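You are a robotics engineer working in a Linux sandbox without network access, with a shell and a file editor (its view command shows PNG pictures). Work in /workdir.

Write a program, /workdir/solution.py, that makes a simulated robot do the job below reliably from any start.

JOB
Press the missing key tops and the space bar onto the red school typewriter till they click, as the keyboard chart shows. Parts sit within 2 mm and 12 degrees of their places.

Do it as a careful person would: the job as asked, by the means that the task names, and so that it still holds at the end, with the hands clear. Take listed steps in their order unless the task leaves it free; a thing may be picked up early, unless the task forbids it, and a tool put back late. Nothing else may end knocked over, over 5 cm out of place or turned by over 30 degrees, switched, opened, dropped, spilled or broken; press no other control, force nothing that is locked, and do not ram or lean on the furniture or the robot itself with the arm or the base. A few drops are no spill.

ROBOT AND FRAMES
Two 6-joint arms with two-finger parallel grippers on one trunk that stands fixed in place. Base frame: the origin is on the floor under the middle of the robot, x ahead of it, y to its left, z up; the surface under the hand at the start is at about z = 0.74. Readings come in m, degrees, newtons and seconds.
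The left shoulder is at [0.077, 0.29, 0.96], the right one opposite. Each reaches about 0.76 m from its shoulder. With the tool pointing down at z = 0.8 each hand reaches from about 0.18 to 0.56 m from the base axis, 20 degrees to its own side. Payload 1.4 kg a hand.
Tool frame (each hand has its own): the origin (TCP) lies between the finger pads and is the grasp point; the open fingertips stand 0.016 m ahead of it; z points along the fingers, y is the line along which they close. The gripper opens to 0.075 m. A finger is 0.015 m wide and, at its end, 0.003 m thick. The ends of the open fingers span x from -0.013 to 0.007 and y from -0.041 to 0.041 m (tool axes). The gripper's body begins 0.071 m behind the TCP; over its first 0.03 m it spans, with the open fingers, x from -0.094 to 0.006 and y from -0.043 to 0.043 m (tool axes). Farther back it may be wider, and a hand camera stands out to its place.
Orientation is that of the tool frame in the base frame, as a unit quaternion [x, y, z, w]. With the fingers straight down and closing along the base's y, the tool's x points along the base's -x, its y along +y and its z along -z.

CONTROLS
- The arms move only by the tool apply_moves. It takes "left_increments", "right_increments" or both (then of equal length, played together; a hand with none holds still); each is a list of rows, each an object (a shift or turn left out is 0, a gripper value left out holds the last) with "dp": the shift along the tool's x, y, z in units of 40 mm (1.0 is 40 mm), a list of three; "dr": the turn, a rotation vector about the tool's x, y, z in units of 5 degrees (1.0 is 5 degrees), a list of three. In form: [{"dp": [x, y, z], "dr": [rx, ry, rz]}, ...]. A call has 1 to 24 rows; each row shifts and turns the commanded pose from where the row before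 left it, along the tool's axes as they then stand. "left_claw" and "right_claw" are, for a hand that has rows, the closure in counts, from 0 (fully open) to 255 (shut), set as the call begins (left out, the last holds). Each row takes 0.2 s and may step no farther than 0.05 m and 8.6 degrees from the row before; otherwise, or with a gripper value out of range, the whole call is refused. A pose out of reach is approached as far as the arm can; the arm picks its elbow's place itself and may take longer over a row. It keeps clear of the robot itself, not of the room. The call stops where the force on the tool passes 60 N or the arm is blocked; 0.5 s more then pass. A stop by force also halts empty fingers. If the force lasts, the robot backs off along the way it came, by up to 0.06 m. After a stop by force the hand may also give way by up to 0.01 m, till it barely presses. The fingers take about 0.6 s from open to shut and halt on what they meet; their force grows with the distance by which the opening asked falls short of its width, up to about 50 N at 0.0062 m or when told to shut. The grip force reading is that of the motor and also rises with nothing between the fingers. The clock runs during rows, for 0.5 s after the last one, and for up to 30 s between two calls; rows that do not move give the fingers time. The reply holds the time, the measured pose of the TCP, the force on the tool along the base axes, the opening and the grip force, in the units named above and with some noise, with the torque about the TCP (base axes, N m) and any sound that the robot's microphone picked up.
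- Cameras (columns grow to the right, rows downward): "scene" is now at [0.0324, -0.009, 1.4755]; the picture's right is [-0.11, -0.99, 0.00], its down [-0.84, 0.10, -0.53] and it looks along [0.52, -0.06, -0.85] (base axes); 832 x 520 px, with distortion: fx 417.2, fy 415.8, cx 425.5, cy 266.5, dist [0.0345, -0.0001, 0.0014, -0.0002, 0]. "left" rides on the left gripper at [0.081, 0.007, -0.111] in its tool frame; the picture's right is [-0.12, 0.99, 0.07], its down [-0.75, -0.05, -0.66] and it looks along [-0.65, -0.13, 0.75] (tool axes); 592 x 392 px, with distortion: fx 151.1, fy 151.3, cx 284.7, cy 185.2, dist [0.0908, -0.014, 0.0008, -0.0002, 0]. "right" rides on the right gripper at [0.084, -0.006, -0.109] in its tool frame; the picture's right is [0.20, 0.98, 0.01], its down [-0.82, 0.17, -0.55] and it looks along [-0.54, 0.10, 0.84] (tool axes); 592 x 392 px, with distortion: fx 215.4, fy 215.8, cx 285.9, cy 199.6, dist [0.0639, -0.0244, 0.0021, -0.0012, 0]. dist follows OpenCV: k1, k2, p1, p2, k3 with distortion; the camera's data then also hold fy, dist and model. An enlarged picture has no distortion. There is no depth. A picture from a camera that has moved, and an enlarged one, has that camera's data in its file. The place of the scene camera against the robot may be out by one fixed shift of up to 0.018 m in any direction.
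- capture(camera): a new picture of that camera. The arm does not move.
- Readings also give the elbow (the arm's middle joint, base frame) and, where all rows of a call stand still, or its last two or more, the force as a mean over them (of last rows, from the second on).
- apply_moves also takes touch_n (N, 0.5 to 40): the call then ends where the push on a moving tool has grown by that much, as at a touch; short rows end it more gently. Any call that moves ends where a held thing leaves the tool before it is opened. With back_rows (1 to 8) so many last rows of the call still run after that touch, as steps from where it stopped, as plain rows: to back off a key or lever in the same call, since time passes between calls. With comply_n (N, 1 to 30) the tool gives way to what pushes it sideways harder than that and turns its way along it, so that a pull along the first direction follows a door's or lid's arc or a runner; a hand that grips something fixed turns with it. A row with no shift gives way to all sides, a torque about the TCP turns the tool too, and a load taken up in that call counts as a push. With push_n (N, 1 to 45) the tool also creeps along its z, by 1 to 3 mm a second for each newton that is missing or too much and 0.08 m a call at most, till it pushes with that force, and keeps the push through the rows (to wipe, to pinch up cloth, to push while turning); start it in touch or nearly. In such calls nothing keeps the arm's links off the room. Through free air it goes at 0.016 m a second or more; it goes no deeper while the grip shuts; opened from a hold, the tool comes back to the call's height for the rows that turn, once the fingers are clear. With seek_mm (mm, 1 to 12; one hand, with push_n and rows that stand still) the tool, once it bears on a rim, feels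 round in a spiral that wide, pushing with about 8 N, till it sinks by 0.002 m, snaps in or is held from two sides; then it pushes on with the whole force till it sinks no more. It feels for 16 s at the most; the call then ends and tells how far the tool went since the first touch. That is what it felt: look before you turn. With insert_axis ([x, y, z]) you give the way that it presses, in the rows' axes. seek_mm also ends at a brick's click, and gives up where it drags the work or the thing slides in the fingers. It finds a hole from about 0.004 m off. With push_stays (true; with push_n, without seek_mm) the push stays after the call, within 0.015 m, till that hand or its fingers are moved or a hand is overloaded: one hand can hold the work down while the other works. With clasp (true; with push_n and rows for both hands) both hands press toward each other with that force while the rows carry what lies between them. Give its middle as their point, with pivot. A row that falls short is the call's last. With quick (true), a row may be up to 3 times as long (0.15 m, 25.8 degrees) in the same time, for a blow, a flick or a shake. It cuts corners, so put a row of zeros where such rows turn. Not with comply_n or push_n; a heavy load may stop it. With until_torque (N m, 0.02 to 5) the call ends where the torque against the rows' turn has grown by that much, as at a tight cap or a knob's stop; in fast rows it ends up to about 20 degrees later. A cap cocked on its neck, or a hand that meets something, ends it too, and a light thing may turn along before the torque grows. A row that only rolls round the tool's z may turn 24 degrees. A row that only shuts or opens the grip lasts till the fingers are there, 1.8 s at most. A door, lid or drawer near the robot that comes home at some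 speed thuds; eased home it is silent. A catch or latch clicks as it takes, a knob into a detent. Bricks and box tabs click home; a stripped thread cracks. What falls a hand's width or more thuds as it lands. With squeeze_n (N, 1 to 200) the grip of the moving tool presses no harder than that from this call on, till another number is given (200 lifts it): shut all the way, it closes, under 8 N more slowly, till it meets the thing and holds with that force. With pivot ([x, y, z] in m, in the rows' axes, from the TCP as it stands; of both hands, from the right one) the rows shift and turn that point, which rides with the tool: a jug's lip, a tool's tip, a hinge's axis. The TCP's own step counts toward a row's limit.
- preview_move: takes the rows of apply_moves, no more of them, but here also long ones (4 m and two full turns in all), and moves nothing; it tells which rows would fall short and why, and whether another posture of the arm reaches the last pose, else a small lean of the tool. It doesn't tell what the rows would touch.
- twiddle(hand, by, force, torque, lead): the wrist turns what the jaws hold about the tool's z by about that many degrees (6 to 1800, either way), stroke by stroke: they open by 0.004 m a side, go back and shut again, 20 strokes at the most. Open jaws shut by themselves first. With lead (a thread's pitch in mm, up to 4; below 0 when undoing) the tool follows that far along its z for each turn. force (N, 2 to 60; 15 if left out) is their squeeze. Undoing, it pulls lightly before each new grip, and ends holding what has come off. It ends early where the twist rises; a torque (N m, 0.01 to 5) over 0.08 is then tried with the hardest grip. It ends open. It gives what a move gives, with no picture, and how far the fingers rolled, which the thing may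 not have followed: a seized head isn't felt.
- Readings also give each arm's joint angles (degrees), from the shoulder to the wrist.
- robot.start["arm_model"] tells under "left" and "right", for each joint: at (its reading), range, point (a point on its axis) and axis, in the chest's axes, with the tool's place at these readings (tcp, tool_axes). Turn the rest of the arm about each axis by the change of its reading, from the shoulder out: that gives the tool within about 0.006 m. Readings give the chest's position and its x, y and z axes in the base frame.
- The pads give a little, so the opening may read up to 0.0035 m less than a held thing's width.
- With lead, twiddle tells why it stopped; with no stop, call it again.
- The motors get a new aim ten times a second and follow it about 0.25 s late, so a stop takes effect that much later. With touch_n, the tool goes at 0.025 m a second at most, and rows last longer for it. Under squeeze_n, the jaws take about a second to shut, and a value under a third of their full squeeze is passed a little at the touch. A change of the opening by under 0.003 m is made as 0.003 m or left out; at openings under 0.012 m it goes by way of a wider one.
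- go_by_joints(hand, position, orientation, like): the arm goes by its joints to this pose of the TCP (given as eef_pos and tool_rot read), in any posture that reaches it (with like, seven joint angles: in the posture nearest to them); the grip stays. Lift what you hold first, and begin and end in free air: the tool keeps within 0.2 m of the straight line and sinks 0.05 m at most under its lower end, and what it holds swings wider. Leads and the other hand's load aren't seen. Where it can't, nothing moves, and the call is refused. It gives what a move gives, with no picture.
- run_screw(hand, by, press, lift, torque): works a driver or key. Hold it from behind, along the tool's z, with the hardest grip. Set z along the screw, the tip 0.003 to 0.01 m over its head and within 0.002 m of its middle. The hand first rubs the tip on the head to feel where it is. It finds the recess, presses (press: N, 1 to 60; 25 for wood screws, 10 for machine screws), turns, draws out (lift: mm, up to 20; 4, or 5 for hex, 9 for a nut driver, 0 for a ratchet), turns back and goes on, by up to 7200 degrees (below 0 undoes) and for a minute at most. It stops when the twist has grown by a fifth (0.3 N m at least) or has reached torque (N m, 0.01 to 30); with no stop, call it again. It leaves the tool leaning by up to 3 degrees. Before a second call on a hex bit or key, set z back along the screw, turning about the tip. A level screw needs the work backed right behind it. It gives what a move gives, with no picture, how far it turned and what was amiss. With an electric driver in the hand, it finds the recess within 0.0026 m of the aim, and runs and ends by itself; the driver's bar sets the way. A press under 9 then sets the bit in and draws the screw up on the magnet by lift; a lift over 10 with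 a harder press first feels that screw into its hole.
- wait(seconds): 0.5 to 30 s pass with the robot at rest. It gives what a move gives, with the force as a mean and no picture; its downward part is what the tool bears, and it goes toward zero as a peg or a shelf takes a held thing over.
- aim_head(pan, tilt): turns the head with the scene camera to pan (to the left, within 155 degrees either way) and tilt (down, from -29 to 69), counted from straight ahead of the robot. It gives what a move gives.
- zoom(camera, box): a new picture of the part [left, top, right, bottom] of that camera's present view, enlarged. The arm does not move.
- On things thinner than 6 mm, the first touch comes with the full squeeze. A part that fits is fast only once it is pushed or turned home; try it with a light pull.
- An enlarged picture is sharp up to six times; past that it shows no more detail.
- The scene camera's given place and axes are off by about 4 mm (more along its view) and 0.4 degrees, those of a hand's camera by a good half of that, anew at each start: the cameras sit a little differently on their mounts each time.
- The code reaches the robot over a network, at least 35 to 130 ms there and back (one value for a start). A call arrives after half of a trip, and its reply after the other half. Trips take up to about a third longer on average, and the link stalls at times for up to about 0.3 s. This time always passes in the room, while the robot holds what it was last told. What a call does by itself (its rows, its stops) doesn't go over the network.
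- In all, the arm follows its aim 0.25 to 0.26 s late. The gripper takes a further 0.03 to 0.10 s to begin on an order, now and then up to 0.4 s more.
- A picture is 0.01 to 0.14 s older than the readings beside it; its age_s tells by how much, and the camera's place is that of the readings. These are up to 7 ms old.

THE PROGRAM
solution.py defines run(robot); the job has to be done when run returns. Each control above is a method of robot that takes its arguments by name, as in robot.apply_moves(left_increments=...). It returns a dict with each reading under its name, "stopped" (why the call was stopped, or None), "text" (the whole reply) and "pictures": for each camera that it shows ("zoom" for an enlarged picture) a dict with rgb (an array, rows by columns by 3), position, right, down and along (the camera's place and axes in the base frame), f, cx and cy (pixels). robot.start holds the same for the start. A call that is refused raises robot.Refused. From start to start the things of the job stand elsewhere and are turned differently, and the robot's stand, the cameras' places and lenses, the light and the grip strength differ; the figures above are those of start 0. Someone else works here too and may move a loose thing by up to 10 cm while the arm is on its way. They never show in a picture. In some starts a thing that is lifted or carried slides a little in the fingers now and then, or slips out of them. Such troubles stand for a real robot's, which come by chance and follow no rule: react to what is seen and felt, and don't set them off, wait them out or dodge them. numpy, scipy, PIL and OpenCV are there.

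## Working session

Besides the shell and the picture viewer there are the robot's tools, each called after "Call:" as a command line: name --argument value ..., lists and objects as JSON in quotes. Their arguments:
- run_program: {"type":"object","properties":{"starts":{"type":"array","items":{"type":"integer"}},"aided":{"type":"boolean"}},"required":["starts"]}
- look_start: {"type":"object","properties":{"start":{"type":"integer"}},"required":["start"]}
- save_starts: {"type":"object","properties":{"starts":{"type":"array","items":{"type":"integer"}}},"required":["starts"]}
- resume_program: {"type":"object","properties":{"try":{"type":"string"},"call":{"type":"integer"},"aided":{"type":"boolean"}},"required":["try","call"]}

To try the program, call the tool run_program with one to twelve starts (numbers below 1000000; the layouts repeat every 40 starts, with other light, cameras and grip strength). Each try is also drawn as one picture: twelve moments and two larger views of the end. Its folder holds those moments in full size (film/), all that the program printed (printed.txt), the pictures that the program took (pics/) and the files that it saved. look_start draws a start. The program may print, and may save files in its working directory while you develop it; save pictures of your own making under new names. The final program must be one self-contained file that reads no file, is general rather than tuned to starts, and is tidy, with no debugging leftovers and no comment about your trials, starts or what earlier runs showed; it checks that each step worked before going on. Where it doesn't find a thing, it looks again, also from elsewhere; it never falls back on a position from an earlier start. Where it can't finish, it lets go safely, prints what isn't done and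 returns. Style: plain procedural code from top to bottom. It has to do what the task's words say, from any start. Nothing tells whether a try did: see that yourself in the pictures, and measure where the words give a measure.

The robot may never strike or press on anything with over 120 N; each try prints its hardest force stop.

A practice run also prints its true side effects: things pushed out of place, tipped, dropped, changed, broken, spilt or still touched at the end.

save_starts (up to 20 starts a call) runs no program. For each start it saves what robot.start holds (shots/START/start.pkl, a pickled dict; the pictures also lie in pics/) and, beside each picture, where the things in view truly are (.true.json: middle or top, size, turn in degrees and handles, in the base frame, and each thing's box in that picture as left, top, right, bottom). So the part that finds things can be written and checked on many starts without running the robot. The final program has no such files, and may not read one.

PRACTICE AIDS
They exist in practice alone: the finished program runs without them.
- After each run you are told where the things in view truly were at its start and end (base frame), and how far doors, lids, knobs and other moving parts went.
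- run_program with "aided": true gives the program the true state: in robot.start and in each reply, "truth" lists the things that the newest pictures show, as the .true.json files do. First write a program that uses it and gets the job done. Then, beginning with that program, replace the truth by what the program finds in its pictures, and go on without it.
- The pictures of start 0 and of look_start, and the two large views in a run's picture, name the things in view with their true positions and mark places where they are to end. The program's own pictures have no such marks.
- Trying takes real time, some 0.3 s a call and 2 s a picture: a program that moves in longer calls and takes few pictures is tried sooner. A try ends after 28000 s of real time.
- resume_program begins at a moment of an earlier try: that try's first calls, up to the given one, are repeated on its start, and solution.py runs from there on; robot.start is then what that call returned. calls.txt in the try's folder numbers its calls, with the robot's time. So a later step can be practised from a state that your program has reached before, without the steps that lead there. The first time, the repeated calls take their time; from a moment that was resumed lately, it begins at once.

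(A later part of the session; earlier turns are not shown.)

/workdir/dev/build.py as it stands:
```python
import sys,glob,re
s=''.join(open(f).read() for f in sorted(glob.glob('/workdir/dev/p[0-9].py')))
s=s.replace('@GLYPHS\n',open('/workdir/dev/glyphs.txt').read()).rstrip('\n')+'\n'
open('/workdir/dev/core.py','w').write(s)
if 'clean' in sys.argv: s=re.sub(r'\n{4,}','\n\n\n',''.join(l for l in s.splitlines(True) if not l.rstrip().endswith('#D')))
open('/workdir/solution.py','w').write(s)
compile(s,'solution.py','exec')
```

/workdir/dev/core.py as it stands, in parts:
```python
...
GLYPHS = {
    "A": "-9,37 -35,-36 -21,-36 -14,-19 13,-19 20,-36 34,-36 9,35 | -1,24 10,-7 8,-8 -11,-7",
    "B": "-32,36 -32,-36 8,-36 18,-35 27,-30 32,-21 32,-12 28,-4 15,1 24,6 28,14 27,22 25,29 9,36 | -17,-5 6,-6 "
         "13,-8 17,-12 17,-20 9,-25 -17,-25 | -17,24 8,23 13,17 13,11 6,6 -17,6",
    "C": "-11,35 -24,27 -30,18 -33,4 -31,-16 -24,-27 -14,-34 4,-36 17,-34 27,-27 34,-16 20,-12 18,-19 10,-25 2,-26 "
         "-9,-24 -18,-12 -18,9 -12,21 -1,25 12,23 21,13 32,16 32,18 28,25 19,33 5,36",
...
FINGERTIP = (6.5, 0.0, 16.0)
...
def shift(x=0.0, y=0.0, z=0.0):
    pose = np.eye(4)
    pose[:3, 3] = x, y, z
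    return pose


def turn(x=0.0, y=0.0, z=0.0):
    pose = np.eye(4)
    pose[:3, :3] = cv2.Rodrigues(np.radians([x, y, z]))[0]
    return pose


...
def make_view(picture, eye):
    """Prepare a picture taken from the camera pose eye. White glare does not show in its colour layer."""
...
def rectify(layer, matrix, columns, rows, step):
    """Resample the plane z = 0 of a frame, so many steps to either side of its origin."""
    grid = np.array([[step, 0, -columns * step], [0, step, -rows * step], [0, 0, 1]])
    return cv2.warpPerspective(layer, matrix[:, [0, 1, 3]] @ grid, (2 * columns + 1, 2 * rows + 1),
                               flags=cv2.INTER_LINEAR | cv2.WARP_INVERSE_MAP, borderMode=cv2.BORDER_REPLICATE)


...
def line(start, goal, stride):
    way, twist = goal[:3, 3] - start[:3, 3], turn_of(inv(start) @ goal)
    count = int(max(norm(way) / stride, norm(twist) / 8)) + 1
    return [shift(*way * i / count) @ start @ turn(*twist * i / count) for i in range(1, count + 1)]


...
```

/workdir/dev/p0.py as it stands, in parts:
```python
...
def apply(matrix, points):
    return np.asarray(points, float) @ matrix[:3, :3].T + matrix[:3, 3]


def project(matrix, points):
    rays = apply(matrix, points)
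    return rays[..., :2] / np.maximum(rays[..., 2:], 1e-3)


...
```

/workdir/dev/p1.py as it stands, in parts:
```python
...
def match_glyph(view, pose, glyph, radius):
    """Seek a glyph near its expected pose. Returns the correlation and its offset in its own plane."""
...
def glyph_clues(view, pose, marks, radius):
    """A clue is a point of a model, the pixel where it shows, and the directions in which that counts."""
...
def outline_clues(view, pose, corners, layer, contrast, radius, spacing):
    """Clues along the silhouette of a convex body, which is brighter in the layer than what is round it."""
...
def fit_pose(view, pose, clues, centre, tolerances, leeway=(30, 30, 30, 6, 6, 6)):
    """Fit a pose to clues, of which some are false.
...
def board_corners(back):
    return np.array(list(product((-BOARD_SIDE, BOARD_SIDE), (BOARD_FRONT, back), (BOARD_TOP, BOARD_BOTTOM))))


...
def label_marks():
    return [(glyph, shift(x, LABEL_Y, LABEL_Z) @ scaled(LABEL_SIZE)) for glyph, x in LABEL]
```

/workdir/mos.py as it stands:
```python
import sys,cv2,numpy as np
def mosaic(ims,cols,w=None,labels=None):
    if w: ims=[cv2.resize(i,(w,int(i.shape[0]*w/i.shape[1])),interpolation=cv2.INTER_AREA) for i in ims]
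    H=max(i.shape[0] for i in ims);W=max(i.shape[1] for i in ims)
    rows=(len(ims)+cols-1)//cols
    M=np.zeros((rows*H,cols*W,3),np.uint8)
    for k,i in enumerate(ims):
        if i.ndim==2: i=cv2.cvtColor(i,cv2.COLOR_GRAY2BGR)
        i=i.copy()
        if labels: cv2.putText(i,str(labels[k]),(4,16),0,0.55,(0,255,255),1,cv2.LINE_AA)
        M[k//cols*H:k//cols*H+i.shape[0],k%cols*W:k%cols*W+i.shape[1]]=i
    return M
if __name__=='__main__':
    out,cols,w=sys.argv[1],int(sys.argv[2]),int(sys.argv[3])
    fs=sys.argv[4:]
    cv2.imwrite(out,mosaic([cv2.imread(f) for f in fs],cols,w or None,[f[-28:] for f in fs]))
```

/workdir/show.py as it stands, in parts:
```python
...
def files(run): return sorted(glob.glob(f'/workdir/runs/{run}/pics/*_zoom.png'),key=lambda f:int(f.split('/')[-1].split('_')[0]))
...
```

```bash
cd /workdir && cat dev/p4.py dev/p5.py dev/p9.py && cat show.py && head -c 1500 dev/glyphs.txt
```

```text
# ---------------------------------------------------------------- choosing hands and grips

def grip_pose(quarter, lean):
    """The tool in the frame of a part that it holds by the top, across its width or, at quarter +-90, its depth."""
    ahead = np.interp(lean, (0, 25), (-6, -3))
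    return turn(z=90 + quarter) @ shift(ahead, 0, -4.5) @ attitude(0, lean) @ shift(*-np.array(FINGERTIP))


def grips_for(part):
    """(cost, grip). From the front the hand has to lean, for its fingers to clear the row of keys behind."""
    grips = [(8 + abs(lean - 10) / 3, grip_pose(quarter, lean)) for quarter in (90, -90) for lean in range(0, 36, 5)]
    if part.name != "space bar":
        grips += [(abs(lean - 28) / 2, grip_pose(0, lean)) for lean in range(24, 41, 4)]
    return grips


def ease(job, hand, thing, place, grip):
    """How much room the arm has to work at a place with a grip."""
    pose = rigid(frame_of(job, thing, hand) @ place) @ grip
    return min(reach_margin(hand, pose), reach_margin(hand, shift(z=30) @ pose), 8 + 3 * clearance(job, hand, pose), 35)


def best_carry(job, part, source, targets):
    """The easiest way to carry a part with one hand from source to one of the targets, each (thing, place)."""
    carries = []
    for hand, (cost, grip) in product(HANDS, grips_for(part)):
        at_source = ease(job, hand, *source, grip)
        for target in targets:
            room = min(at_source, ease(job, hand, *target, grip)) if at_source > 0 else at_source - 100
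            carries.append(SimpleNamespace(room=room, merit=room - cost * np.clip(room / 20, 0, 1),
                                           hand=hand, grip=grip, target=target))
    return max(carries, key=lambda carry: carry.merit)


def seats_of(job, part):
    return [(job.keyboard, part.seat @ turn(z=yaw)) for yaw in ((0, 180) if part.name == "space bar" else (0,))]


# ---------------------------------------------------------------- picking and pressing

def approach(job, hand, thing, place, grip, height, width=None):
    """Travel to a height above a place on a thing, and look at it from there."""
    travel(job, hand, rigid(frame_of(job, thing, hand) @ place) @ shift(z=height) @ grip, width)
    view = look(job, hand, thing, place[:3, 3])
    if view is None:
        move(job, hand, shift(z=40) @ tool_pose(job, hand), 20)
        view = look(job, hand, thing, place[:3, 3])
    if view is None:
        raise Setback("lost from sight")
    note(job, " approach", height, *job.info)  #D
    return view


def deviation(job, hand, thing, place, grip):
    """The pose, relative to a place, of a part held with this grip."""
    return inv(rigid(frame_of(job, thing, hand) @ place)) @ tool_pose(job, hand) @ inv(grip)


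def align(job, hand, thing, place, grip, height, tolerance):
    """Correct by looking till a part held with this grip would be straight above a place."""
    for attempt in range(8):
        move(job, hand, rigid(frame_of(job, thing, hand) @ place) @ shift(z=height) @ grip)
        view = look(job, hand, thing, place[:3, 3], (8, 2.5))
        if view is None:
            raise Setback("lost from sight")
        off = shift(z=-height) @ deviation(job, hand, thing, place, grip)
        note(job, " align", height, off[:3, 3], turn_of(off), *job.info)  #D
        if (abs(np.append(off[:3, 3], turn_of(off))) < np.array(tolerance) * (1 + attempt / 8)).all():
            return view
    raise Setback("the hand could not be brought to its place")


def width_in(job, part, grip):
    return job.size * abs(grip[:2, 1]) @ part.size[:2]


def pick(job, hand, part, grip):
    """Take a part from where it sits. Returns the tool's pose in the part's frame."""
    thing, place, width = part.on, part.place, width_in(job, part, grip)
    view = approach(job, hand, thing, place, grip, 35, width + 9)
    part.name in GLYPHS and note(job, " on peg", *match_glyph(view, frame_of(job, thing, hand) @ place, part.name, 4))  #D
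    align(job, hand, thing, place, grip, 10, (2.5, 2.5, 3, 3, 3, 3))
    align(job, hand, thing, place, grip, 0, (1, 1, 0.7, 2, 2, 2))
    play(job, hand, [{}] * 3, width - 3)
    if abs(opening(job, hand) - width + 0.6) > 1.2:
        raise Setback("the fingers did not close on it")
    part.on = None
    if look(job, hand, thing, place[:3, 3], (8, 2.5)) is None:
        part.on = thing
        raise Setback("lost from sight")
    held = inv(tool_pose(job, hand)) @ rigid(frame_of(job, thing, hand) @ place)
    note(job, " gripped", opening(job, hand), width, job.now[hand + "_grip_force"], held[:3, 3], turn_of(held @ grip), *job.info)  #D
    squared = turn(y=turn_of(held @ grip)[1]) @ inv(grip)
    squared[:3, 3] = held[:3, 3] * [1, 0, 1]
    move(job, hand, shift(*35 * unit(frame_of(job, thing, hand)[:3, 2])) @ tool_pose(job, hand), 7)
    return inv(squared)


def check_hold(job, hand, part, grip):
    pose = tool_pose(job, hand) @ inv(grip) @ scaled(job.size)
    view = snap(job, hand, pose[:3, 3], 8 if part.name in GLYPHS else 3)
    pickle.dump(dict(n=job.shots, held=pose, name=part.name), job.dump)  #D
    part.name in GLYPHS and note(job, " held #%d" % job.shots, opening(job, hand), *match_glyph(view, pose, part.name, 5))  #D
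    if opening(job, hand) < width_in(job, part, grip) - 2.2:
        raise Setback("it slipped from the fingers")


def press_on(job, hand, part, grip, seat):
    keyboard, bar = job.keyboard, part.name == "space bar"
    approach(job, hand, keyboard, seat, grip, 45)
    align(job, hand, keyboard, seat, grip, 20, (2, 2, 3, 3, 3, 3))
    check_hold(job, hand, part, grip)
    align(job, hand, keyboard, seat, grip, 7, (0.7, 0.7, 1.2, 2, 0.7, 0.5) if bar else (0.7, 0.7, 1.2, 2, 2, 2))
    up = unit(frame_of(job, keyboard, hand)[:3, 2])
    job.sounds.clear()
    play(job, hand, [{}] * 3, push_n=18, seek_mm=3, insert_axis=(-up @ tool_pose(job, hand)[:3, :3]).tolist())
    look(job, hand, keyboard, seat[:3, 3], (8, 2.5))
    off = deviation(job, hand, keyboard, seat, grip)
    note(job, " pushed", off[:3, 3], turn_of(off), job.now[hand + "_force"], opening(job, hand), *job.info)  #D
    part.clicked = any("snap" in sound or "click" in sound for sound in job.sounds)
    play(job, hand, [{}] * 2, opening(job, hand) + 1.3)
    note(job, " released", job.now[hand + "_force"], opening(job, hand), job.now[hand + "_grip_force"])  #D
    move(job, hand, shift(*30 * up) @ tool_pose(job, hand), 6)
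    view = look(job, hand, keyboard, seat[:3, 3], (8, 2.5))
    part.name in GLYPHS and view and note(job, " SEATED", part.name, part.clicked, *match_glyph(view, frame_of(job, keyboard, hand) @ seat, part.name, 5), *job.info)  #D
    part.on, part.place = keyboard, seat


# ---------------------------------------------------------------- the job

def begin(robot):
    parts = [SimpleNamespace(name=name, size=PART_SIZES.get(name, KEY_SIZE), seat=shift(x + pitch * i, y, z),
                             on=None, place=None, clicked=False)
             for names, x, pitch, y, z in MISSING_ROWS for i, name in enumerate(names)]
    job = SimpleNamespace(robot=robot, now=robot.start, parts=parts, keyboard=None, racks=[], size=0.97,
                          mounts={}, calibrated=[], sounds=[])
    job.log = open("log.txt", "w"); job.dump = open("dump.pkl", "wb"); job.shots = 0  #D
    for hand in HANDS:
        picture = robot.start["pictures"][hand]
        eye = shift(*1000 * np.array(picture["position"]))
        axes = np.transpose([picture["right"], picture["down"], picture["along"]])
        eye[:3, :3] = Rotation.from_matrix(axes).as_matrix()
        job.mounts[hand] = inv(tool_pose(job, hand)) @ eye
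    return job


def run(robot):
    cv2.setNumThreads(1)
    job = begin(robot)
    t0 = time.time()  #D
    survey(job)
    note(job, "survey done", time.time() - t0, time.process_time())  #D
    for hand in HANDS:
        calibrate(job, hand)
    for part in job.parts:
        if part.on is None:
            continue
        carry = best_carry(job, part, (part.on, part.place), seats_of(job, part))
        note(job, "PART", part.name, carry.hand, carry.room, yaw_of(carry.grip) - 90, np.degrees(np.arcsin(-carry.grip[2, 0])), "real", time.time() - t0, time.process_time())  #D
        if carry.room < 5:
            continue
        try:
            make_room(job, carry.hand)
            grip = pick(job, carry.hand, part, carry.grip)
            press_on(job, carry.hand, part, grip, carry.target[1])
        except Setback as setback:
            note(job, "SETBACK", setback)  #D
            move(job, carry.hand, shift(z=40) @ tool_pose(job, carry.hand))
    for hand in HANDS:
        park(job, hand)
    print("not done:", [part.name for part in job.parts if not part.clicked])
import sys,glob,cv2,numpy as np
from mos import mosaic
def files(run): return sorted(glob.glob(f'/workdir/runs/{run}/pics/*_zoom.png'),key=lambda f:int(f.split('/')[-1].split('_')[0]))
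if __name__=='__main__':
    cols,w=int(sys.argv[1]),int(sys.argv[2]);ims=[];lab=[]
    for a in sys.argv[3:]:
        if 'start' in a: F=files(a);run=a;continue
        r=[int(x) for x in a.split('-')]
        for n in range(r[0],r[-1]+1):
            ims.append((255*(cv2.imread(F[n-1])[::-1,::-1]/255.)**0.75).astype(np.uint8));lab.append(f'{run} #{n}')
    cv2.imwrite('/workdir/tmp/a.png',mosaic(ims,cols,w,lab))
GLYPHS = {
    "A": "-9,37 -35,-36 -21,-36 -14,-19 13,-19 20,-36 34,-36 9,35 | -1,24 10,-7 8,-8 -11,-7",
    "B": "-32,36 -32,-36 8,-36 18,-35 27,-30 32,-21 32,-12 28,-4 15,1 24,6 28,14 27,22 25,29 9,36 | -17,-5 6,-6 "
         "13,-8 17,-12 17,-20 9,-25 -17,-25 | -17,24 8,23 13,17 13,11 6,6 -17,6",
    "C": "-11,35 -24,27 -30,18 -33,4 -31,-16 -24,-27 -14,-34 4,-36 17,-34 27,-27 34,-16 20,-12 18,-19 10,-25 2,-26 "
         "-9,-24 -18,-12 -18,9 -12,21 -1,25 12,23 21,13 32,16 32,18 28,25 19,33 5,36",
    "D": "-30,36 -30,-36 5,-36 22,-29 29,-19 33,-7 33,8 28,22 20,31 6,36 | -15,24 5,24 15,17 18,5 18,-6 15,-16 8,-22 -2,-24 -15,-24",
    "E": "-29,36 -29,-36 29,-36 29,-24 -14,-24 -14,-5 24,-5 24,6 -14,6 -14,24 27,24 27,36",
    "F": "27,36 -27,36 -26,-36 -12,-36 -12,-11 25,-10 25,1 -12,1 -12,23 -12,23 26,24",
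    "G": "11,35 -4,36 -17,33 -27,26 -34,15 -35,-1 -33,-17 -23,-29 -10,-35 12,-34 23,-30 32,-23 31,-2 32,0 2,0 "
         "2,-10 17,-9 21,-13 17,-22 6,-26 -12,-24 -18,-18 -22,-10 -22,11 -13,24 1,26 12,23 18,15 30,18 28,23 24,28",
    "H": "-31,36 -31,-36 -16,-36 -17,-5 14,-5 15,-5 16,-36 30,-36 31,36 16,36 15,7 -16,7 -16,8 -16,36",
    "I": "-7,36 -8,-36 7,-36 8,36",
    "J": "21,36 -8,36 -8,24 6,23 6,-17 4,-22 -2,-26 -10,-23 -14,-14 -28,-16 -25,-26 -17,-34 -8,-36 8,-35 14,-31 "
         "19,-25 21,-15",
    "K": "-31,36 -31,-36 -16,-36 -16,-10 -7,-4 17,-36 36,-36 3,5 32,36 15,36 -16,3 -16,36",
    "L": "-27,36 -27,-36 27,-36 27,-24 -12,-24 -12,36",
    "M": "34,34 15,33 1,-
```

View /workdir/start0/pics/000_scene.png

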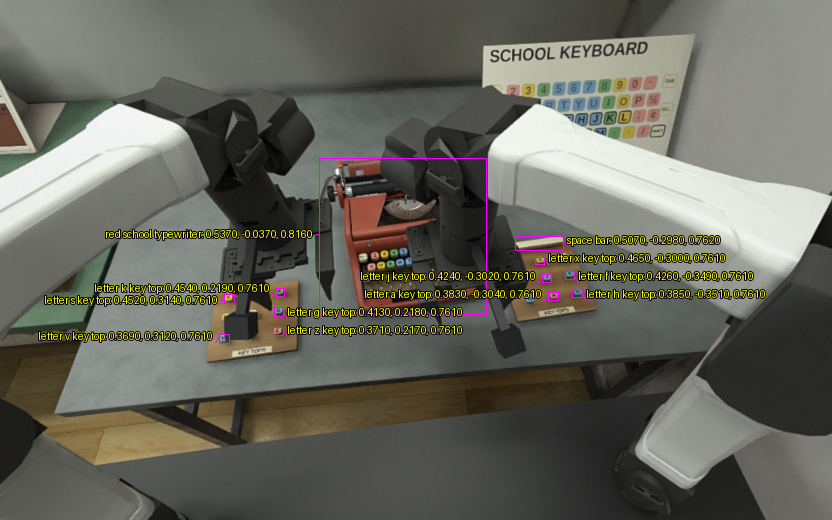

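```bash
cd /workdir && ls runs/016_start0 && head -c 9000 runs/016_start0/log.txt
```

```text
calls.txt
dump.pkl
film
film.png
log.txt
pics
printed.txt
solution.py
   5.0 spot #1 K [0.78, 0.59, 0.51, 0.51] [322.13 282.18] -91.29
   5.0 found #2 (0, 7, 64, 64, 0.19) [-0.1, -1.7, 12.1] [387.69 282.1  771.83] -89.95
   5.0   peg 4 SHIFT [0.94 0.67] [0.47 0.94 0.94]
   5.0   peg 8 Z [0.97 0.91] [0.61 0.65 0.97]
   5.0   peg 0 S [0.98 0.89] [0.73 0.79 0.98]
   5.0   peg 7 D [0.97 0.8 ] [0.8  0.8  0.97]
   5.0   peg 6 V [0.97 0.4 ] [0.64 0.86 0.97]
   5.0   peg 5 G [0.97 0.68] [0.84 0.86 0.97]
   5.0   peg 1 N [0.97 0.91] [0.75 0.78 0.97]
   5.0   peg 2 K [0.97 0.65] [0.73 0.83 0.97]
   5.0   peg 3 L [0.97 0.47] [0.68 0.71 0.97]
   5.0   bar 131.875 76.66016 0
   5.0 spot #4 7 [0.67, 0.66, 0.66, 0.66] [352.29 -45.38] -16.96
   5.0   LOST #5 (0, 0, 0, 0, inf) None
   5.0   LOST #6 (1, 1, 0, 0, 22.78) None
   5.0 spot #6 E [0.66, 0.65, 0.64, 0.63] [395.38 -65.43] 5.43
   5.0   LOST #7 (0, 0, 0, 0, inf) None
   5.0   LOST #8 (0, 0, 0, 0, inf) None
   5.0 spot #9 7 [0.62, 0.62, 0.61, 0.61] [515.5   61.59] 76.09
   5.0   LOST #10 (2, 2, 0, 0, 14.5) None
   5.0   LOST #11 (2, 2, 0, 0, 19.48) None
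   5.0 spot #11 E [0.62, 0.62, 0.62, 0.61] [628.11  82.03] -98.48
   5.0   LOST #12 (0, 0, 0, 0, inf) None
   5.0   LOST #13 (0, 0, 0, 0, inf) None
   5.0 spot #13 K [0.53, 0.53, 0.53, 0.53] [662.86  50.7 ] -79.19
   5.0 spot #14 7 [0.7, 0.67, 0.67, 0.66] [396.12 -66.24] 5.43
   5.0   LOST #15 (0, 0, 0, 0, inf) None
   5.0   LOST #16 (0, 0, 0, 0, inf) None
   5.0 spot #16 E [0.71, 0.71, 0.7, 0.7] [396.12 -66.24] 5.43
   5.0   LOST #17 (0, 0, 0, 0, inf) None
   5.0   LOST #18 (0, 0, 0, 0, inf) None
  13.6 spot #19 K [0.76, 0.62, 0.51, 0.49] [ 354.06 -293.59] -91.29
  13.6 found #20 (0, 7, 61, 61, 0.19) [0.1, -2.5, 9.9] [ 418.48 -293.5   774.21] -89.61
  13.6   peg 2 SHIFT [0.96 0.67] [0.46 0.48 0.96]
  13.6   peg 6 M [0.99 0.54] [0.6  0.72 0.99]
  13.6   peg 4 J [0.99 0.51] [0.66 0.71 0.99]
  13.6   peg 8 H [0.98 0.93] [0.7  0.74 0.98]
  13.6   peg 0 B [0.99 0.86] [0.76 0.78 0.99]
  13.6   peg 5 F [0.99 0.44] [0.66 0.72 0.99]
  13.6   peg 3 C [0.98 0.59] [0.69 0.74 0.98]
  13.6   peg 1 X [0.98 0.93] [0.61 0.66 0.98]
  13.6   peg 7 A [0.99 0.35] [0.62 0.64 0.99]
  13.6   bar 146.01367 48.8125 14
  13.6 spot #22 7 [0.78, 0.78, 0.78, 0.78] [429.28 -63.49] 92.39
  13.6   LOST #23 (0, 0, 0, 0, inf) None
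  13.6   LOST #24 (0, 0, 0, 0, inf) None
  13.6 spot #24 E [0.76, 0.74, 0.73, 0.73] [429.25 -28.29] -93.04
  13.6   LOST #25 (0, 0, 0, 0, inf) None
  13.6   LOST #26 (0, 0, 0, 0, inf) None
  13.6 spot #27 7 [0.73, 0.69, 0.67, 0.65] [660.1   -6.34] -71.3
  13.6   LOST #28 (1, 1, 0, 0, 21.47) None
  13.6   LOST #29 (1, 1, 0, 0, 21.48) None
  13.6 spot #29 E [0.65, 0.63, 0.63, 0.62] [663.14  -5.81] 97.83
  13.6   LOST #30 (0, 0, 0, 0, inf) None
  13.6   LOST #31 (0, 0, 0, 0, inf) None
  13.6 spot #32 7 [0.8, 0.79, 0.79, 0.79] [429.59 -45.7 ] -87.61
  13.6   LOST #33 (0, 0, 0, 0, inf) None
  13.6   LOST #34 (0, 0, 0, 0, inf) None
  13.6 spot #34 E [0.76, 0.75, 0.73, 0.72] [428.94 -28.22] -93.04
  13.6   LOST #35 (0, 0, 0, 0, inf) None
  13.6   LOST #36 (1, 1, 0, 0, 22.21) None
  22.2 spot #37 7 [0.63, 0.63, 0.62, 0.62] [470.42  44.33] 86.96
  22.2   LOST #38 (4, 5, 0, 0, 3.77) None
  22.2   LOST #39 (0, 0, 0, 0, inf) None
  22.2 spot #39 E [0.61, 0.58, 0.56, 0.56] [473.32  44.18] -93.04
  22.2 found #40 (20, 20, 0, 0, 0.43) [36.7, -18.3, -8.3] [520.57 -18.75 733.49] -87.7
  22.2 survey done 27.41 4.43
  25.3  approach 75 #41 (9, 9, 61, 61, 0.07) [12.5, 9.4, -2.5]
  25.3 sight #42 0.77 [ 0.23 -2.34  0.  ]
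  27.0  approach 40 #43 (9, 9, 58, 58, 0.06) [1.3, 3.6, 0.7]
  27.0 sight #44 0.78 [ 0.78 -2.7   0.  ]
  28.5  approach 12 #45 (9, 9, 51, 51, 0.05) [1.6, 2.2, -0.7]
  28.5 sight #46 0.81 [ 0.31 -2.54  0.  ]
  31.6   ! {'stopped': "stopped in row 11 (left hand): the force on the tool changed by as much as was asked; the commanded pose now lies on the row's line, as far along as the tool got"}
  31.6 touch 0.9394 size 1.0326 [-0.5, 0.4, 1.1] [0.4167, 0.2916, 0.7641] #47 (7, 7, 47, 48, 0.06) [0.8, 1.0, 2.1]
  32.5 touch 0.9394 size 1.0326 [-1.0, 0.9, 3.7] [0.4164, 0.2922, 0.7635] #48 (7, 7, 46, 47, 0.06) [-0.5, -0.2, -0.7]
  33.5 touch 0.9390 size 1.0331 [-1.4, -0.7, 6.3] [0.4163, 0.2919, 0.7633] #49 (7, 7, 46, 47, 0.06) [0.3, -0.1, -0.2]
  34.5 touch 0.9385 size 1.0335 [-3.3, 0.7, 12.6] [0.4164, 0.2917, 0.7631] #50 (7, 7, 46, 47, 0.06) [0.2, 0.1, -0.1]
  41.9  approach 75 #52 (10, 13, 45, 45, 0.07) [4.6, 11.8, -12.4]
  41.9 sight #53 0.72 [0.59 4.02 0.  ]
  43.6  approach 40 #54 (9, 9, 32, 32, 0.06) [2.0, -1.1, 1.0]
  43.6 sight #55 0.77 [0.95 1.84 0.  ]
  45.1  approach 12 #56 (9, 10, 34, 35, 0.05) [1.6, -0.4, 0.7]
  45.1 sight #57 0.75 [-0.55  1.69  0.  ]
  47.2   ! {'stopped': "stopped in row 6 (right hand): the force on the tool changed by as much as was asked; the commanded pose now lies on the row's line, as far along as the tool got"}
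  47.2 touch 1.0603 size 0.9747 [0.7, 0.2, 1.9] [0.4476, -0.3245, 0.7675] #58 (9, 11, 32, 35, 0.05) [-0.8, 0.6, -1.3]
  48.1 touch 1.0600 size 0.9750 [-0.8, 0.8, 2.9] [0.4474, -0.3243, 0.767] #59 (10, 11, 31, 33, 0.05) [-0.2, -0.2, -0.5]
  49.1 touch 1.0599 size 0.9752 [-1.1, -0.6, 6.3] [0.4471, -0.3243, 0.7666] #60 (10, 11, 31, 33, 0.05) [0.0, -0.3, -0.4]
  50.0 touch 1.0597 size 0.9753 [-2.3, 0.4, 8.7] [0.4469, -0.325, 0.7664] #61 (9, 11, 32, 34, 0.05) [0.7, -0.2, -0.1]
  52.4 PART space bar right 35 90.0 10.0 real 59.93 5.27
  56.4  approach 35 #63 (16, 16, 44, 44, 0.12) [-0.5, -3.9, -3.8]
  58.0  align 10 [-1.18 -0.13 -0.48] [ 0.44 -0.38  0.08] #64 (14, 15, 40, 41, 0.13) [1.4, -0.5, 0.4]
  59.0  align 0 [-2.88 -0.83 -0.81] [-0.32  0.31  0.61] #65 (12, 15, 36, 36, 0.15) [2.5, -0.6, 0.6]
  59.9  align 0 [-0.55  1.32 -0.42] [-0.18  0.33  0.07] #66 (12, 15, 38, 38, 0.15) [-0.3, 0.5, 0.2]
  60.9  align 0 [ 0.88 -0.63 -1.58] [ 0.04 -0.1  -0.34] #67 (12, 15, 36, 37, 0.16) [-0.4, -0.1, 0.3]
  61.8  align 0 [0.84 0.62 1.05] [ 0.03 -0.14 -0.08] #68 (12, 15, 40, 40, 0.15) [-1.4, -0.1, -0.2]
  62.8  align 0 [ 0.81 -0.81 -0.44] [-0.13 -0.14 -0.08] #69 (12, 15, 37, 38, 0.16) [-0.0, 0.2, 0.1]
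  64.5  gripped 14.3 15.5 13.7 [ 0.32 -0.5  12.28] [ 0.06  0.1  -0.23] #70 (12, 15, 48, 53, 0.14) [0.4, 0.5, 0.6]
  69.3   LOST #71 (2, 2, 0, 0, 10.91) None
  70.7  approach 45 #72 (10, 10, 0, 0, 0.47) [25.5, 17.2, 3.6]
  73.0  align 20 [ 0.39 -2.21 -3.93] [0.21 0.06 0.11] #73 (14, 14, 0, 0, 0.21) [1.6, 1.7, 4.7]
  74.0  align 20 [-0.35  0.29 -0.46] [-0.13  0.11 -0.02] #74 (15, 15, 0, 0, 0.18) [-0.1, -0.1, 0.3]
  75.3  align 7 [-0.3   0.5   0.85] [-0.25  0.07  0.04] #76 (14, 14, 0, 0, 0.2) [0.5, 0.1, 0.1]
  87.7   ! {'stopped': 'stopped in row 3 (right hand): sank; ', 'the right tool went since the first touch': [0.0025, 0.0002, -0.0057], 'heard': 'snap'}
  87.7  pushed [ 0.1   2.29 -1.  ] [-0.41  0.19 -0.08] [0.5, -0.1, 0.5] 14.3 #77 (14, 14, 0, 0, 0.19) [0.0, -0.1, 0.1]
  89.1  released [-0.9, -1.3, 1.7] 14.3 13.2
  90.7 PART SHIFT right 35 0.0 28.0 real 98.85 5.92
  95.1  approach 35 #79 (6, 8, 59, 59, 0.08) [-2.7, 4.3, 2.2]
  95.1  on peg 0.94 [-0.33 -0.18  0.  ]
  96.7  align 10 [-0.92  0.6  -1.61] [-0.14  0.01 -0.49] #80 (7, 8, 56, 56, 0.07) [0.3, -0.6, 0.1]
  97.7  align 0 [-1.11  0.58  0.08] [-0.22 -0.03 -0.06] #81 (7, 8, 51, 51, 0.07) [1.2, -0.3, 0.2]
  98.6  align 0 [-1.18 -0.12 -1.42] [ 0.04 -0.1  -0.01] #82 (7, 8, 47, 48, 0.07) [1.3, 0.0, 0.4]
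  99.6  align 0 [ 0.89 -0.2  -0.07] [ 0.2  -0.16 -0.06] #83 (7, 8, 48, 49, 0.07) [0.1, 0.0, 0.3]
 101.1  gripped 16.2 17.16 17.8 [ 1.67 -0.03 13.29] [0.2  0.24 0.29] #84 (5, 7, 49, 50, 0.08) [0.4, -0.3, 0.1]
 105.1  approach 45 #85 (19, 19, 0, 0, 0.2) [-8.5, 4.2, -14.1]
 106.9  align 20 [-0.81 -0.43 -0.87] [-0.07 -0.17 -0.14] #86 (15, 15, 0, 0, 0.22) [0.8, -0.6, 0.9]
 106.9  held #87 16.2 0.7 [-0.02 -0.04  0.  ]
 108.2  align 7 [-1.19  0.71 -0.15] [-0.13 -0.14 -0.08] #88 (13, 13, 0, 0, 0.25) [1.0, 0.0, 0.8]
 109.1  align 7 [-0.41 -1.41 -1.8 ] [-0.35 -0.25 -0.1 ] #89 (13, 13, 0, 0, 0.25) [0.3, 0.4, -0.0]
 110.0  align 7 [-1.19 -0.69 -0.45] [0.07 0.08 0.03] #90 (13, 13, 0, 0, 0.26) [0.7, 0.1, 0.0]
 111.0  align 7 [-0.08 -0.18  0.03] [ 0.17  0.07 -0.13] #91 (14, 14, 0, 0, 0.25) [0.2, 0.6, -0.1]
 113.9   ! {'stopped': 'stopped in row 3 (right hand): sank; ', 'the right tool went since the first touch': [-0.0003, 0.0, -0.0008], 'heard': 'snap'}
 113.9  pushed [ 0.06 -0.99  0.97] [0.36 0.11 0.09] [1.0, -0.1, 3.5] 16.2 #92 (13, 13, 0, 0, 0.25) [-1.2, -1.3, -0.2]
 115.5  released [-0.8, -0.5, 3.7] 17.9 0.0
 117.4  SEATED SHIFT True 0.9 [-0.27  0.53  0.  ] #93 (16, 16, 0, 0, 0.22) [-0.4, 0.6, 0.1]
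 117.4 PART M right 35 0.0 28.0 real 125.99 6.48
 119.1  approach 35 #94 (2, 13, 83, 85, 0.12) [-1.4, 2.3, -5.7]
 119.1  on peg 0.98 [ 0.08 -1.56  0.  ]
 120.7  align 10 [-0.91 -1.73 -0.3 ] [-0.12 -0.16  0.29] #95 (1, 8, 75, 78, 0.13) [1.2, -0.3, 0.7]
 121.7  align 0 [-2.77  0.36 -1.46] [-0.12  0.12  0.39] #96 (0, 6, 71, 74, 0.15) [2.0, 0.3, 0.8]
 122.6  align 0 [-1.22  0.12 -0.98] [-0.19  0.26  0.16] #97 (0, 6, 70, 74, 0.15) [0.2, 0.6, -0.2]
 123.6  align 0 [1.66 0.35 0.
```

```bash
cd /workdir && python3 show.py 3 560 016_start0 42 46 53 57 016_start5 18 29 && cp tmp/a.png tmp/b.png && python3 show.py 3 560 016_start0 91 87 109 117 124 188 && cat runs/016_start0/calls.txt | head -20
```

```text
1 2.8 s apply_moves
2 5.0 s apply_moves
3 5.1 s zoom
4 5.3 s zoom
5 5.5 s zoom
6 6.0 s zoom
7 6.2 s zoom
8 6.3 s zoom
9 6.6 s zoom
10 6.8 s zoom
11 7.0 s zoom
12 7.2 s zoom
13 7.3 s zoom
14 7.6 s zoom
15 7.8 s zoom
16 8.1 s zoom
17 8.3 s zoom
18 8.5 s zoom
19 8.7 s zoom
20 8.9 s zoom
```

View /workdir/tmp/b.png

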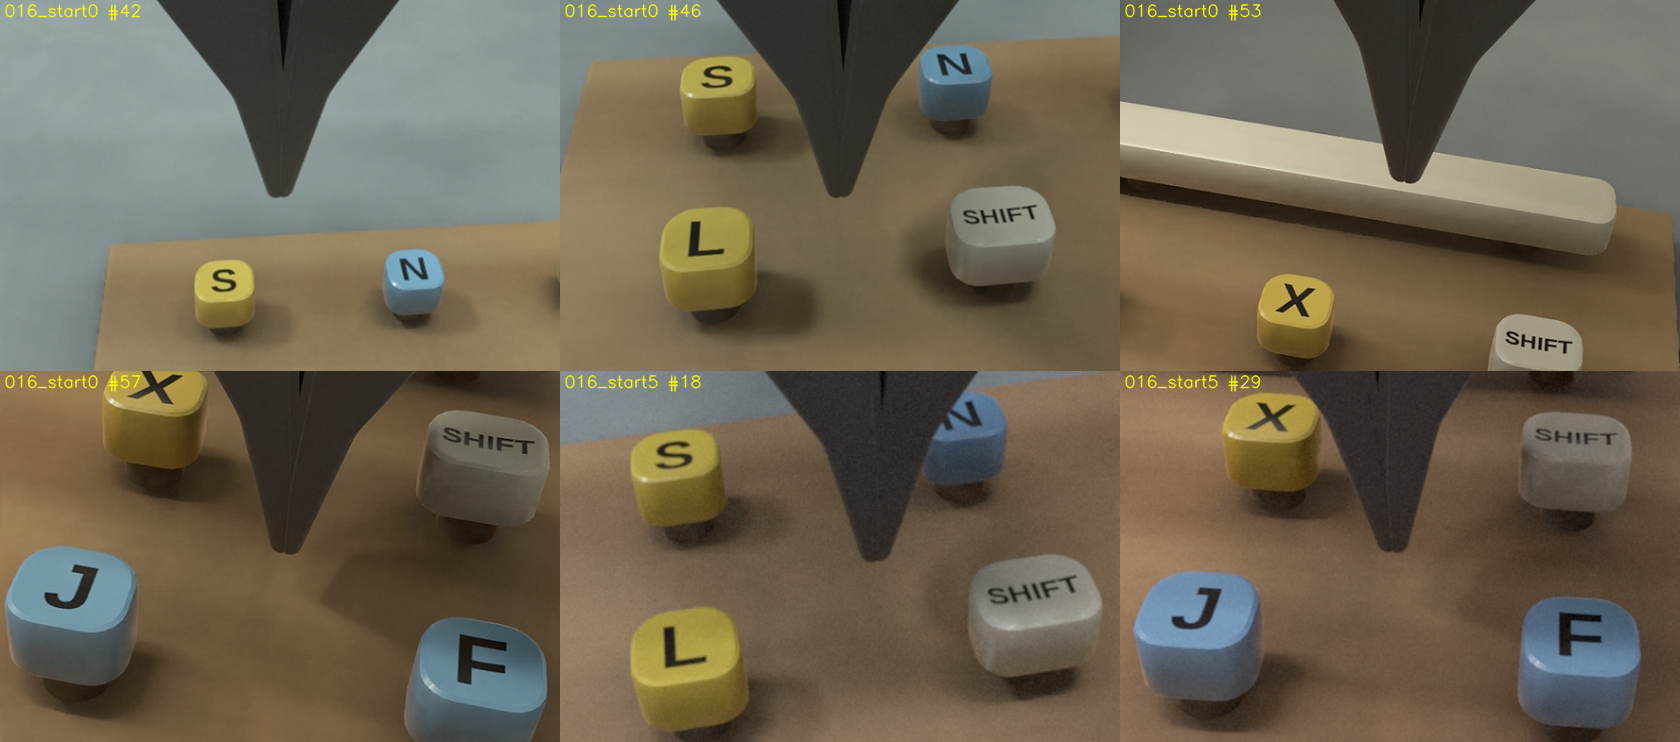

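View /workdir/tmp/a.png

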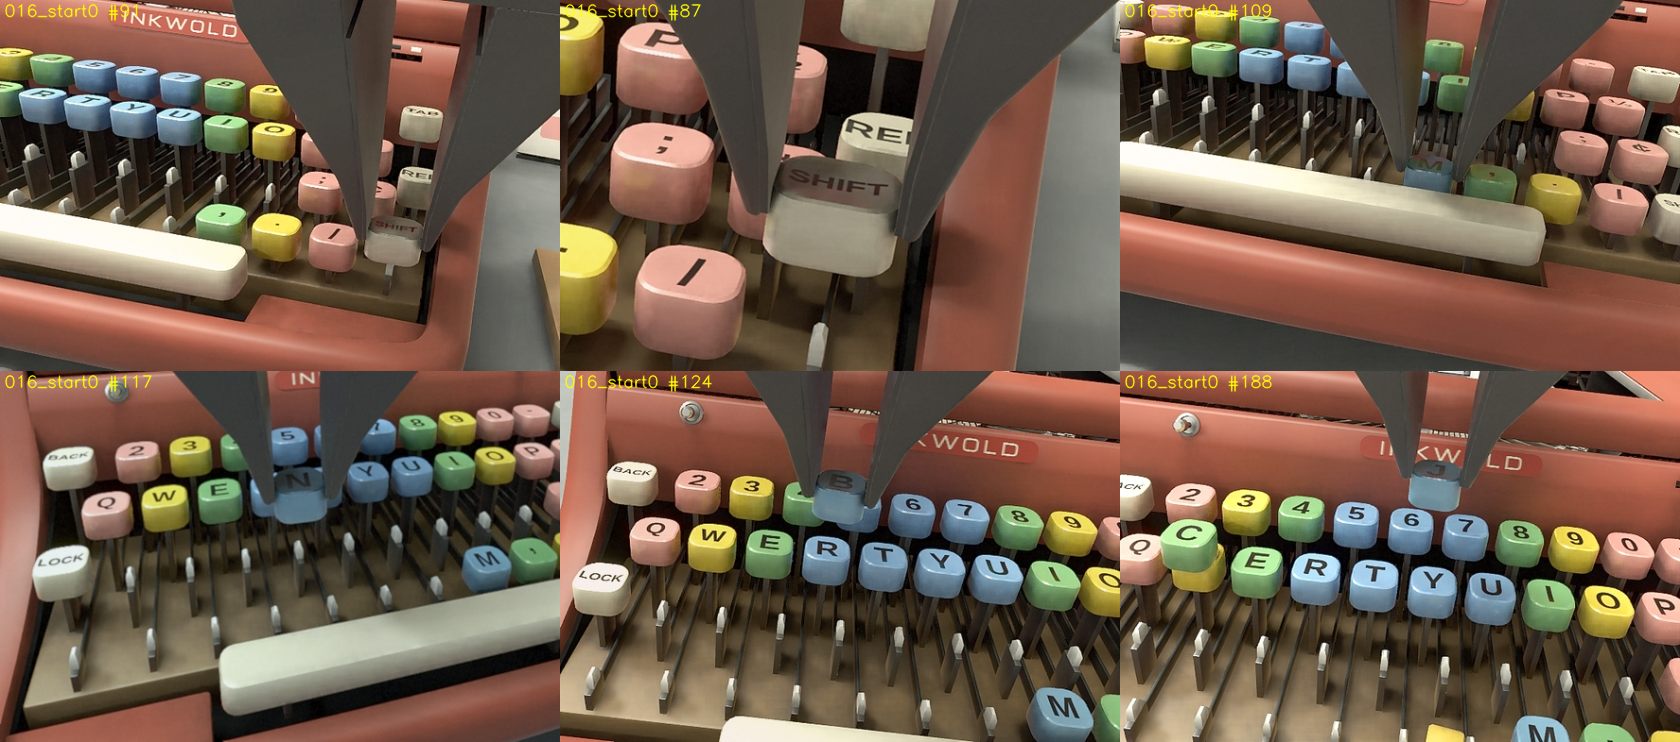

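```bash
cd /workdir/dev && cat > rec.py <<'E'
import pickle,glob,json,cv2,numpy as np,sys
sys.path.insert(0,'/workdir')
from mos import mosaic
import core
from core import *
class Run:
    def __init__(s,run):
        s.name=run;d=f'/workdir/runs/{run}';s.shot={}
        with open(d+'/dump.pkl','rb') as f:
            while 1:
                try:r=pickle.load(f)
                except Exception:break
                s.shot.setdefault(r['n'],{}).update(r)
        s.files=sorted(glob.glob(d+'/pics/*_zoom.png'),key=lambda f:int(f.split('/')[-1].split('_')[0]))
    def view(s,n):
        f=s.files[n-1];p=json.load(open(f[:-4]+'.json'));p['rgb']=cv2.imread(f)[...,::-1]
        return core.make_view(p,s.shot[n]['eye'])
def bgr(a,g=0.75): return (255*(np.clip(a[...,::-1],0,255)/255.)**g).astype(np.uint8).copy()
def save(ims,cols,w,lab=None,name='a'):
    cv2.imwrite(f'/workdir/tmp/{name}.png',mosaic(ims,cols,w,lab or ['']*len(ims)))
E
cat > t2.py <<'E'
from rec import *
ims=[];lab=[]
for run,ns in (('016_start0',(42,46,53,57)),('016_start5',(14,18,25,29))):
    R=Run(run)
    for n in ns:
        v=R.view(n);sight=shift(*FINGERTIP)@turn(y=90)@turn(z=-90)
        if n==42:print(sight)
        im=bgr(rectify(v.rgb,v.matrix@R.shot[n]['tool']@sight@shift(y=12),200,240,0.1))
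        for k in range(-20,25,5):
            cv2.line(im,(200+k*10,0),(200+k*10,480),(0,255,0) if k==0 else (0,120,0),1)
        for k in range(-10,40,5):
            cv2.line(im,(0,120+k*10),(400,120+k*10),(0,255,0) if k==0 else (0,120,0),1)
        ims.append(im[::-1].copy());lab.append(f'{run} {n}')
save(ims,4,400,lab)
E
python3 t2.py; cat ../runs/016_start0/pics/$(ls ../runs/016_start0/pics | grep zoom.json | head -1); du -sh ../runs/016*; df -h /workdir | tail -1
```

```text
[[ 0.   0.   1.   6.5]
 [-1.   0.   0.   0. ]
 [-0.  -1.   0.  16. ]
 [ 0.   0.   0.   1. ]]
{"position": [0.2441, 0.2833, 1.0811], "right": [0.2938, 0.955, -0.0414], "down": [0.6115, -0.1544, 0.776], "along": [0.7347, -0.2533, -0.6294], "f": 501.9, "cx": 214.0, "cy": 474.2, "age_s": 0.031}87M	../runs/016_start0
93M	../runs/016_start5
/dev/vda        252G  2.4G   79G   3% /
```

View /workdir/tmp/a.png

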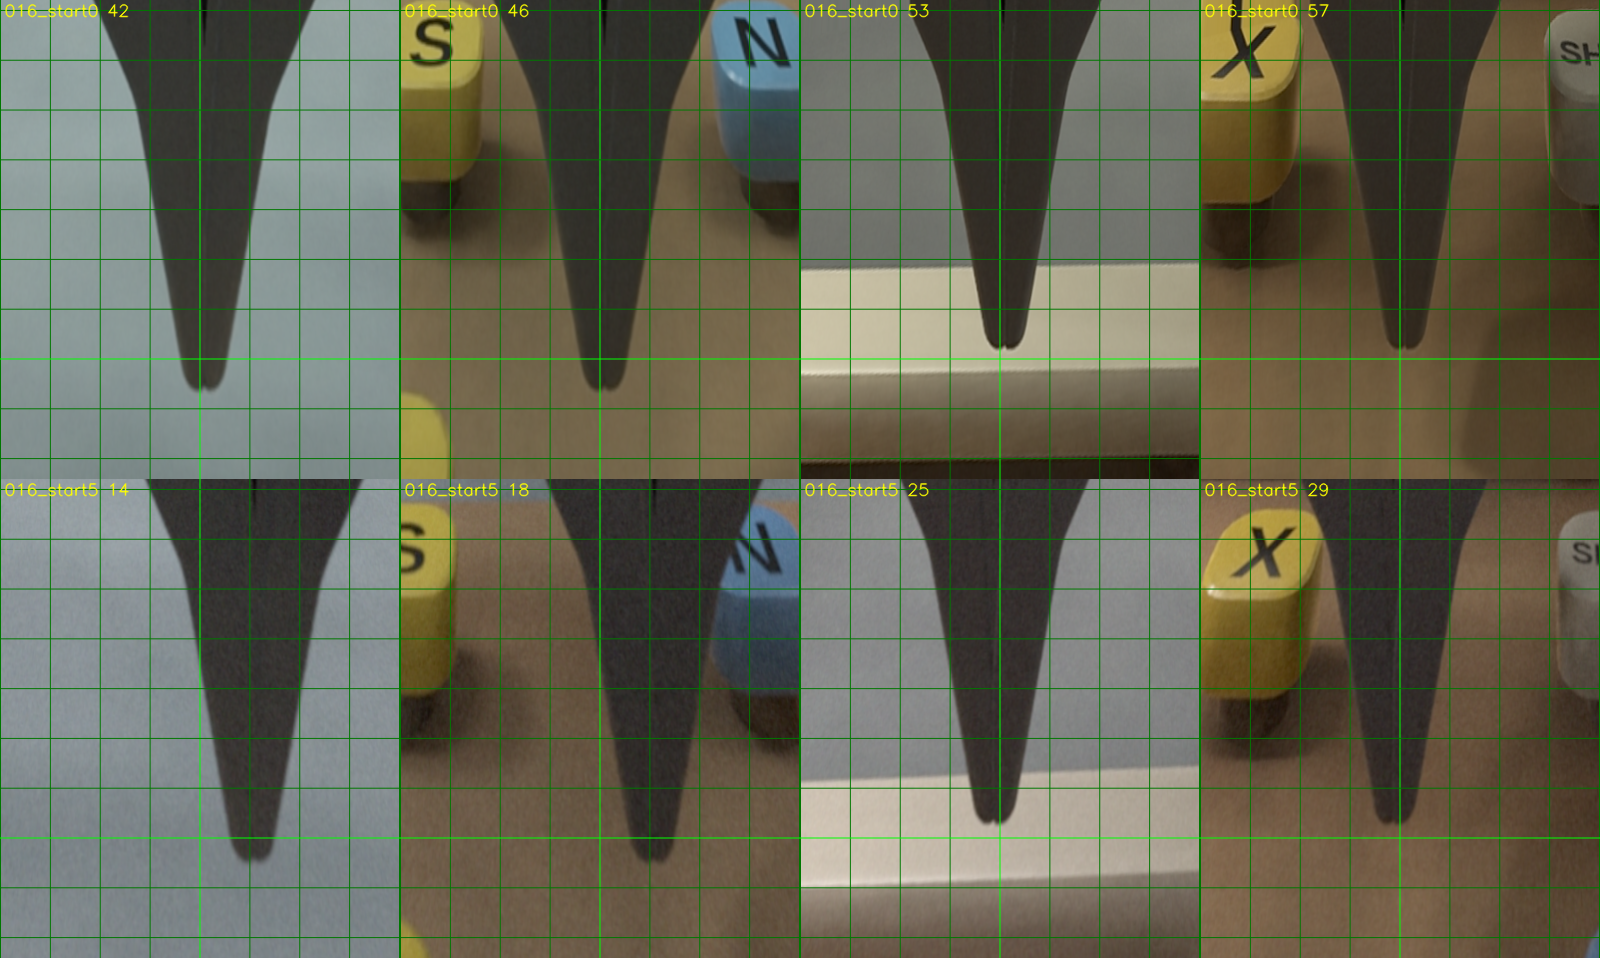

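```bash
cd /workdir/dev && sed -i 's|^GLYPHS\["fingertips"\] = .*|GLYPHS["fingertips"] = "-12,0 12,0 21,13 35,100 -35,100 -21,13"|' p0.py && python3 build.py && cat > t2.py <<'E'
from rec import *
for run,ns in (('016_start0',(42,44,46,53,55,57)),('016_start5',(14,16,18,25,27,29))):
    R=Run(run)
    for n in ns:
        v=R.view(n);sight=shift(*FINGERTIP)@turn(y=90)@turn(z=-90)
        print(run,n,*match_glyph(v,R.shot[n]['tool']@sight,'fingertips',10))
ims=[];lab=[]
for run,ns in (('016_start0',(2,20,94,97)),('016_start5',(2,3))):
    R=Run(run)
    for n in ns:
        v=R.view(n);s=R.shot[n];im=cv2.resize(bgr(v.rgb),None,fx=2,fy=2,interpolation=cv2.INTER_CUBIC)
        marks=label_marks()+[(a,b) for a,b in s['parts'] if a in GLYPHS]
        pose=s['pose']
        for radius in (6,2.5):
            cl=glyph_clues(v,pose,marks,radius);ed=outline_clues(v,pose,board_corners(s['back']),v.warmth,0.1,radius,7)
            top=[c for c in ed if c[0][2]>-16 and c[0][1]<60]
            pose,ag,d=fit_pose(v,pose,cl+top,s['centre'],[4,2,1,0.7])
        print(run,n,ag.sum(),len(ag),d)
        for c in ed:
            if c[0][2]<-25:
                q=c[0].copy();zs=np.arange(-35,-15,0.05);P=np.tile(q,(len(zs),1));P[:,2]=zs
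                e=abs((c[2]@(project(v.matrix@pose,P)-c[1]).T)).sum(0);print('%.1f'%zs[e.argmin()],end=' ')
            cv2.circle(im,tuple((c[1]*2+.5).astype(int).tolist()),1,(0,255,0),-1)
        print(apply(inv(pose),v.eye))
        ims.append(im[::-1,::-1].copy());lab.append(f'{run} {n}')
save(ims[:4],2,850,lab)
E
python3 t2.py
```

```text
016_start0 42 0.9747427701950073 [ 0.4  -2.89  0.  ]
016_start0 44 0.9762148261070251 [ 0.42 -2.95  0.  ]
016_start0 46 0.984107255935669 [ 0.41 -2.94  0.  ]
016_start0 53 0.8846290111541748 [0.51 1.91 0.  ]
016_start0 55 0.9545255303382874 [0.5  1.39 0.  ]
016_start0 57 0.9110962748527527 [0.42 1.53 0.  ]
016_start5 14 0.9710097312927246 [ 5.28 -2.27  0.  ]
016_start5 16 0.8805592656135559 [ 5.02 -1.99  0.  ]
016_start5 18 0.9514092206954956 [ 5.23 -2.27  0.  ]
016_start5 25 0.966235876083374 [-0.55  1.49  0.  ]
016_start5 27 0.9481649398803711 [-0.53  1.53  0.  ]
016_start5 29 0.9657933712005615 [-0.57  1.7   0.  ]
016_start0 2 47 47 0.16868135794964367
-19.7 -19.8 -19.7 -19.5 -19.7 -19.5 -19.6 -19.7 -19.7 -20.0 -20.2 -20.1 -20.2 -20.1 -20.3 -20.2 -20.2 -20.3 -20.3 -20.3 -20.3 -20.1 [ -17.34 -172.01  306.69]
016_start0 20 45 45 0.19041057723782442
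-21.2 -21.2 -21.1 -21.2 -21.2 -21.1 -21.1 -21.1 -21.1 -21.1 -21.0 -21.0 -20.9 -20.8 -20.9 -20.8 -20.7 -20.8 -20.6 -20.7 -20.7 -20.6 [ -24.97 -185.81  314.92]
016_start0 94 53 53 0.08048931250649234
-22.8 -22.9 -22.7 -22.7 -22.8 -22.7 -22.7 -22.6 -22.6 -22.7 -22.6 -22.5 -22.6 -22.5 -22.5 -22.4 -22.3 -22.4 -22.3 -22.2 [ -41.88 -174.29  111.25]
016_start0 97 41 41 0.07704062586746079
-23.1 -23.0 -23.0 -23.0 -22.9 -23.0 -22.9 -22.9 -23.0 -23.0 -22.9 -22.9 -22.8 -22.8 -22.8 -22.8 -22.6 -22.7 -22.7 -22.5 -22.6 [ -43.3  -170.08   71.05]
016_start5 2 46 46 0.18755944533201374
-19.6 -19.7 -20.1 -20.0 -19.7 -20.0 -19.8 -19.6 -20.0 -20.1 -20.3 -20.2 -20.1 -20.1 -20.0 -20.3 -20.2 -20.2 -20.5 -20.2 -20.5 -20.3 [ -29.23 -178.26  321.03]
016_start5 3 45 45 0.14249326641359708
-20.0 -19.6 -19.8 -19.7 -19.9 -19.7 -19.7 -19.8 -19.6 -19.9 -19.8 -20.1 -20.4 -20.1 -20.2 -20.1 [ -29.59 -178.38  320.89]
```

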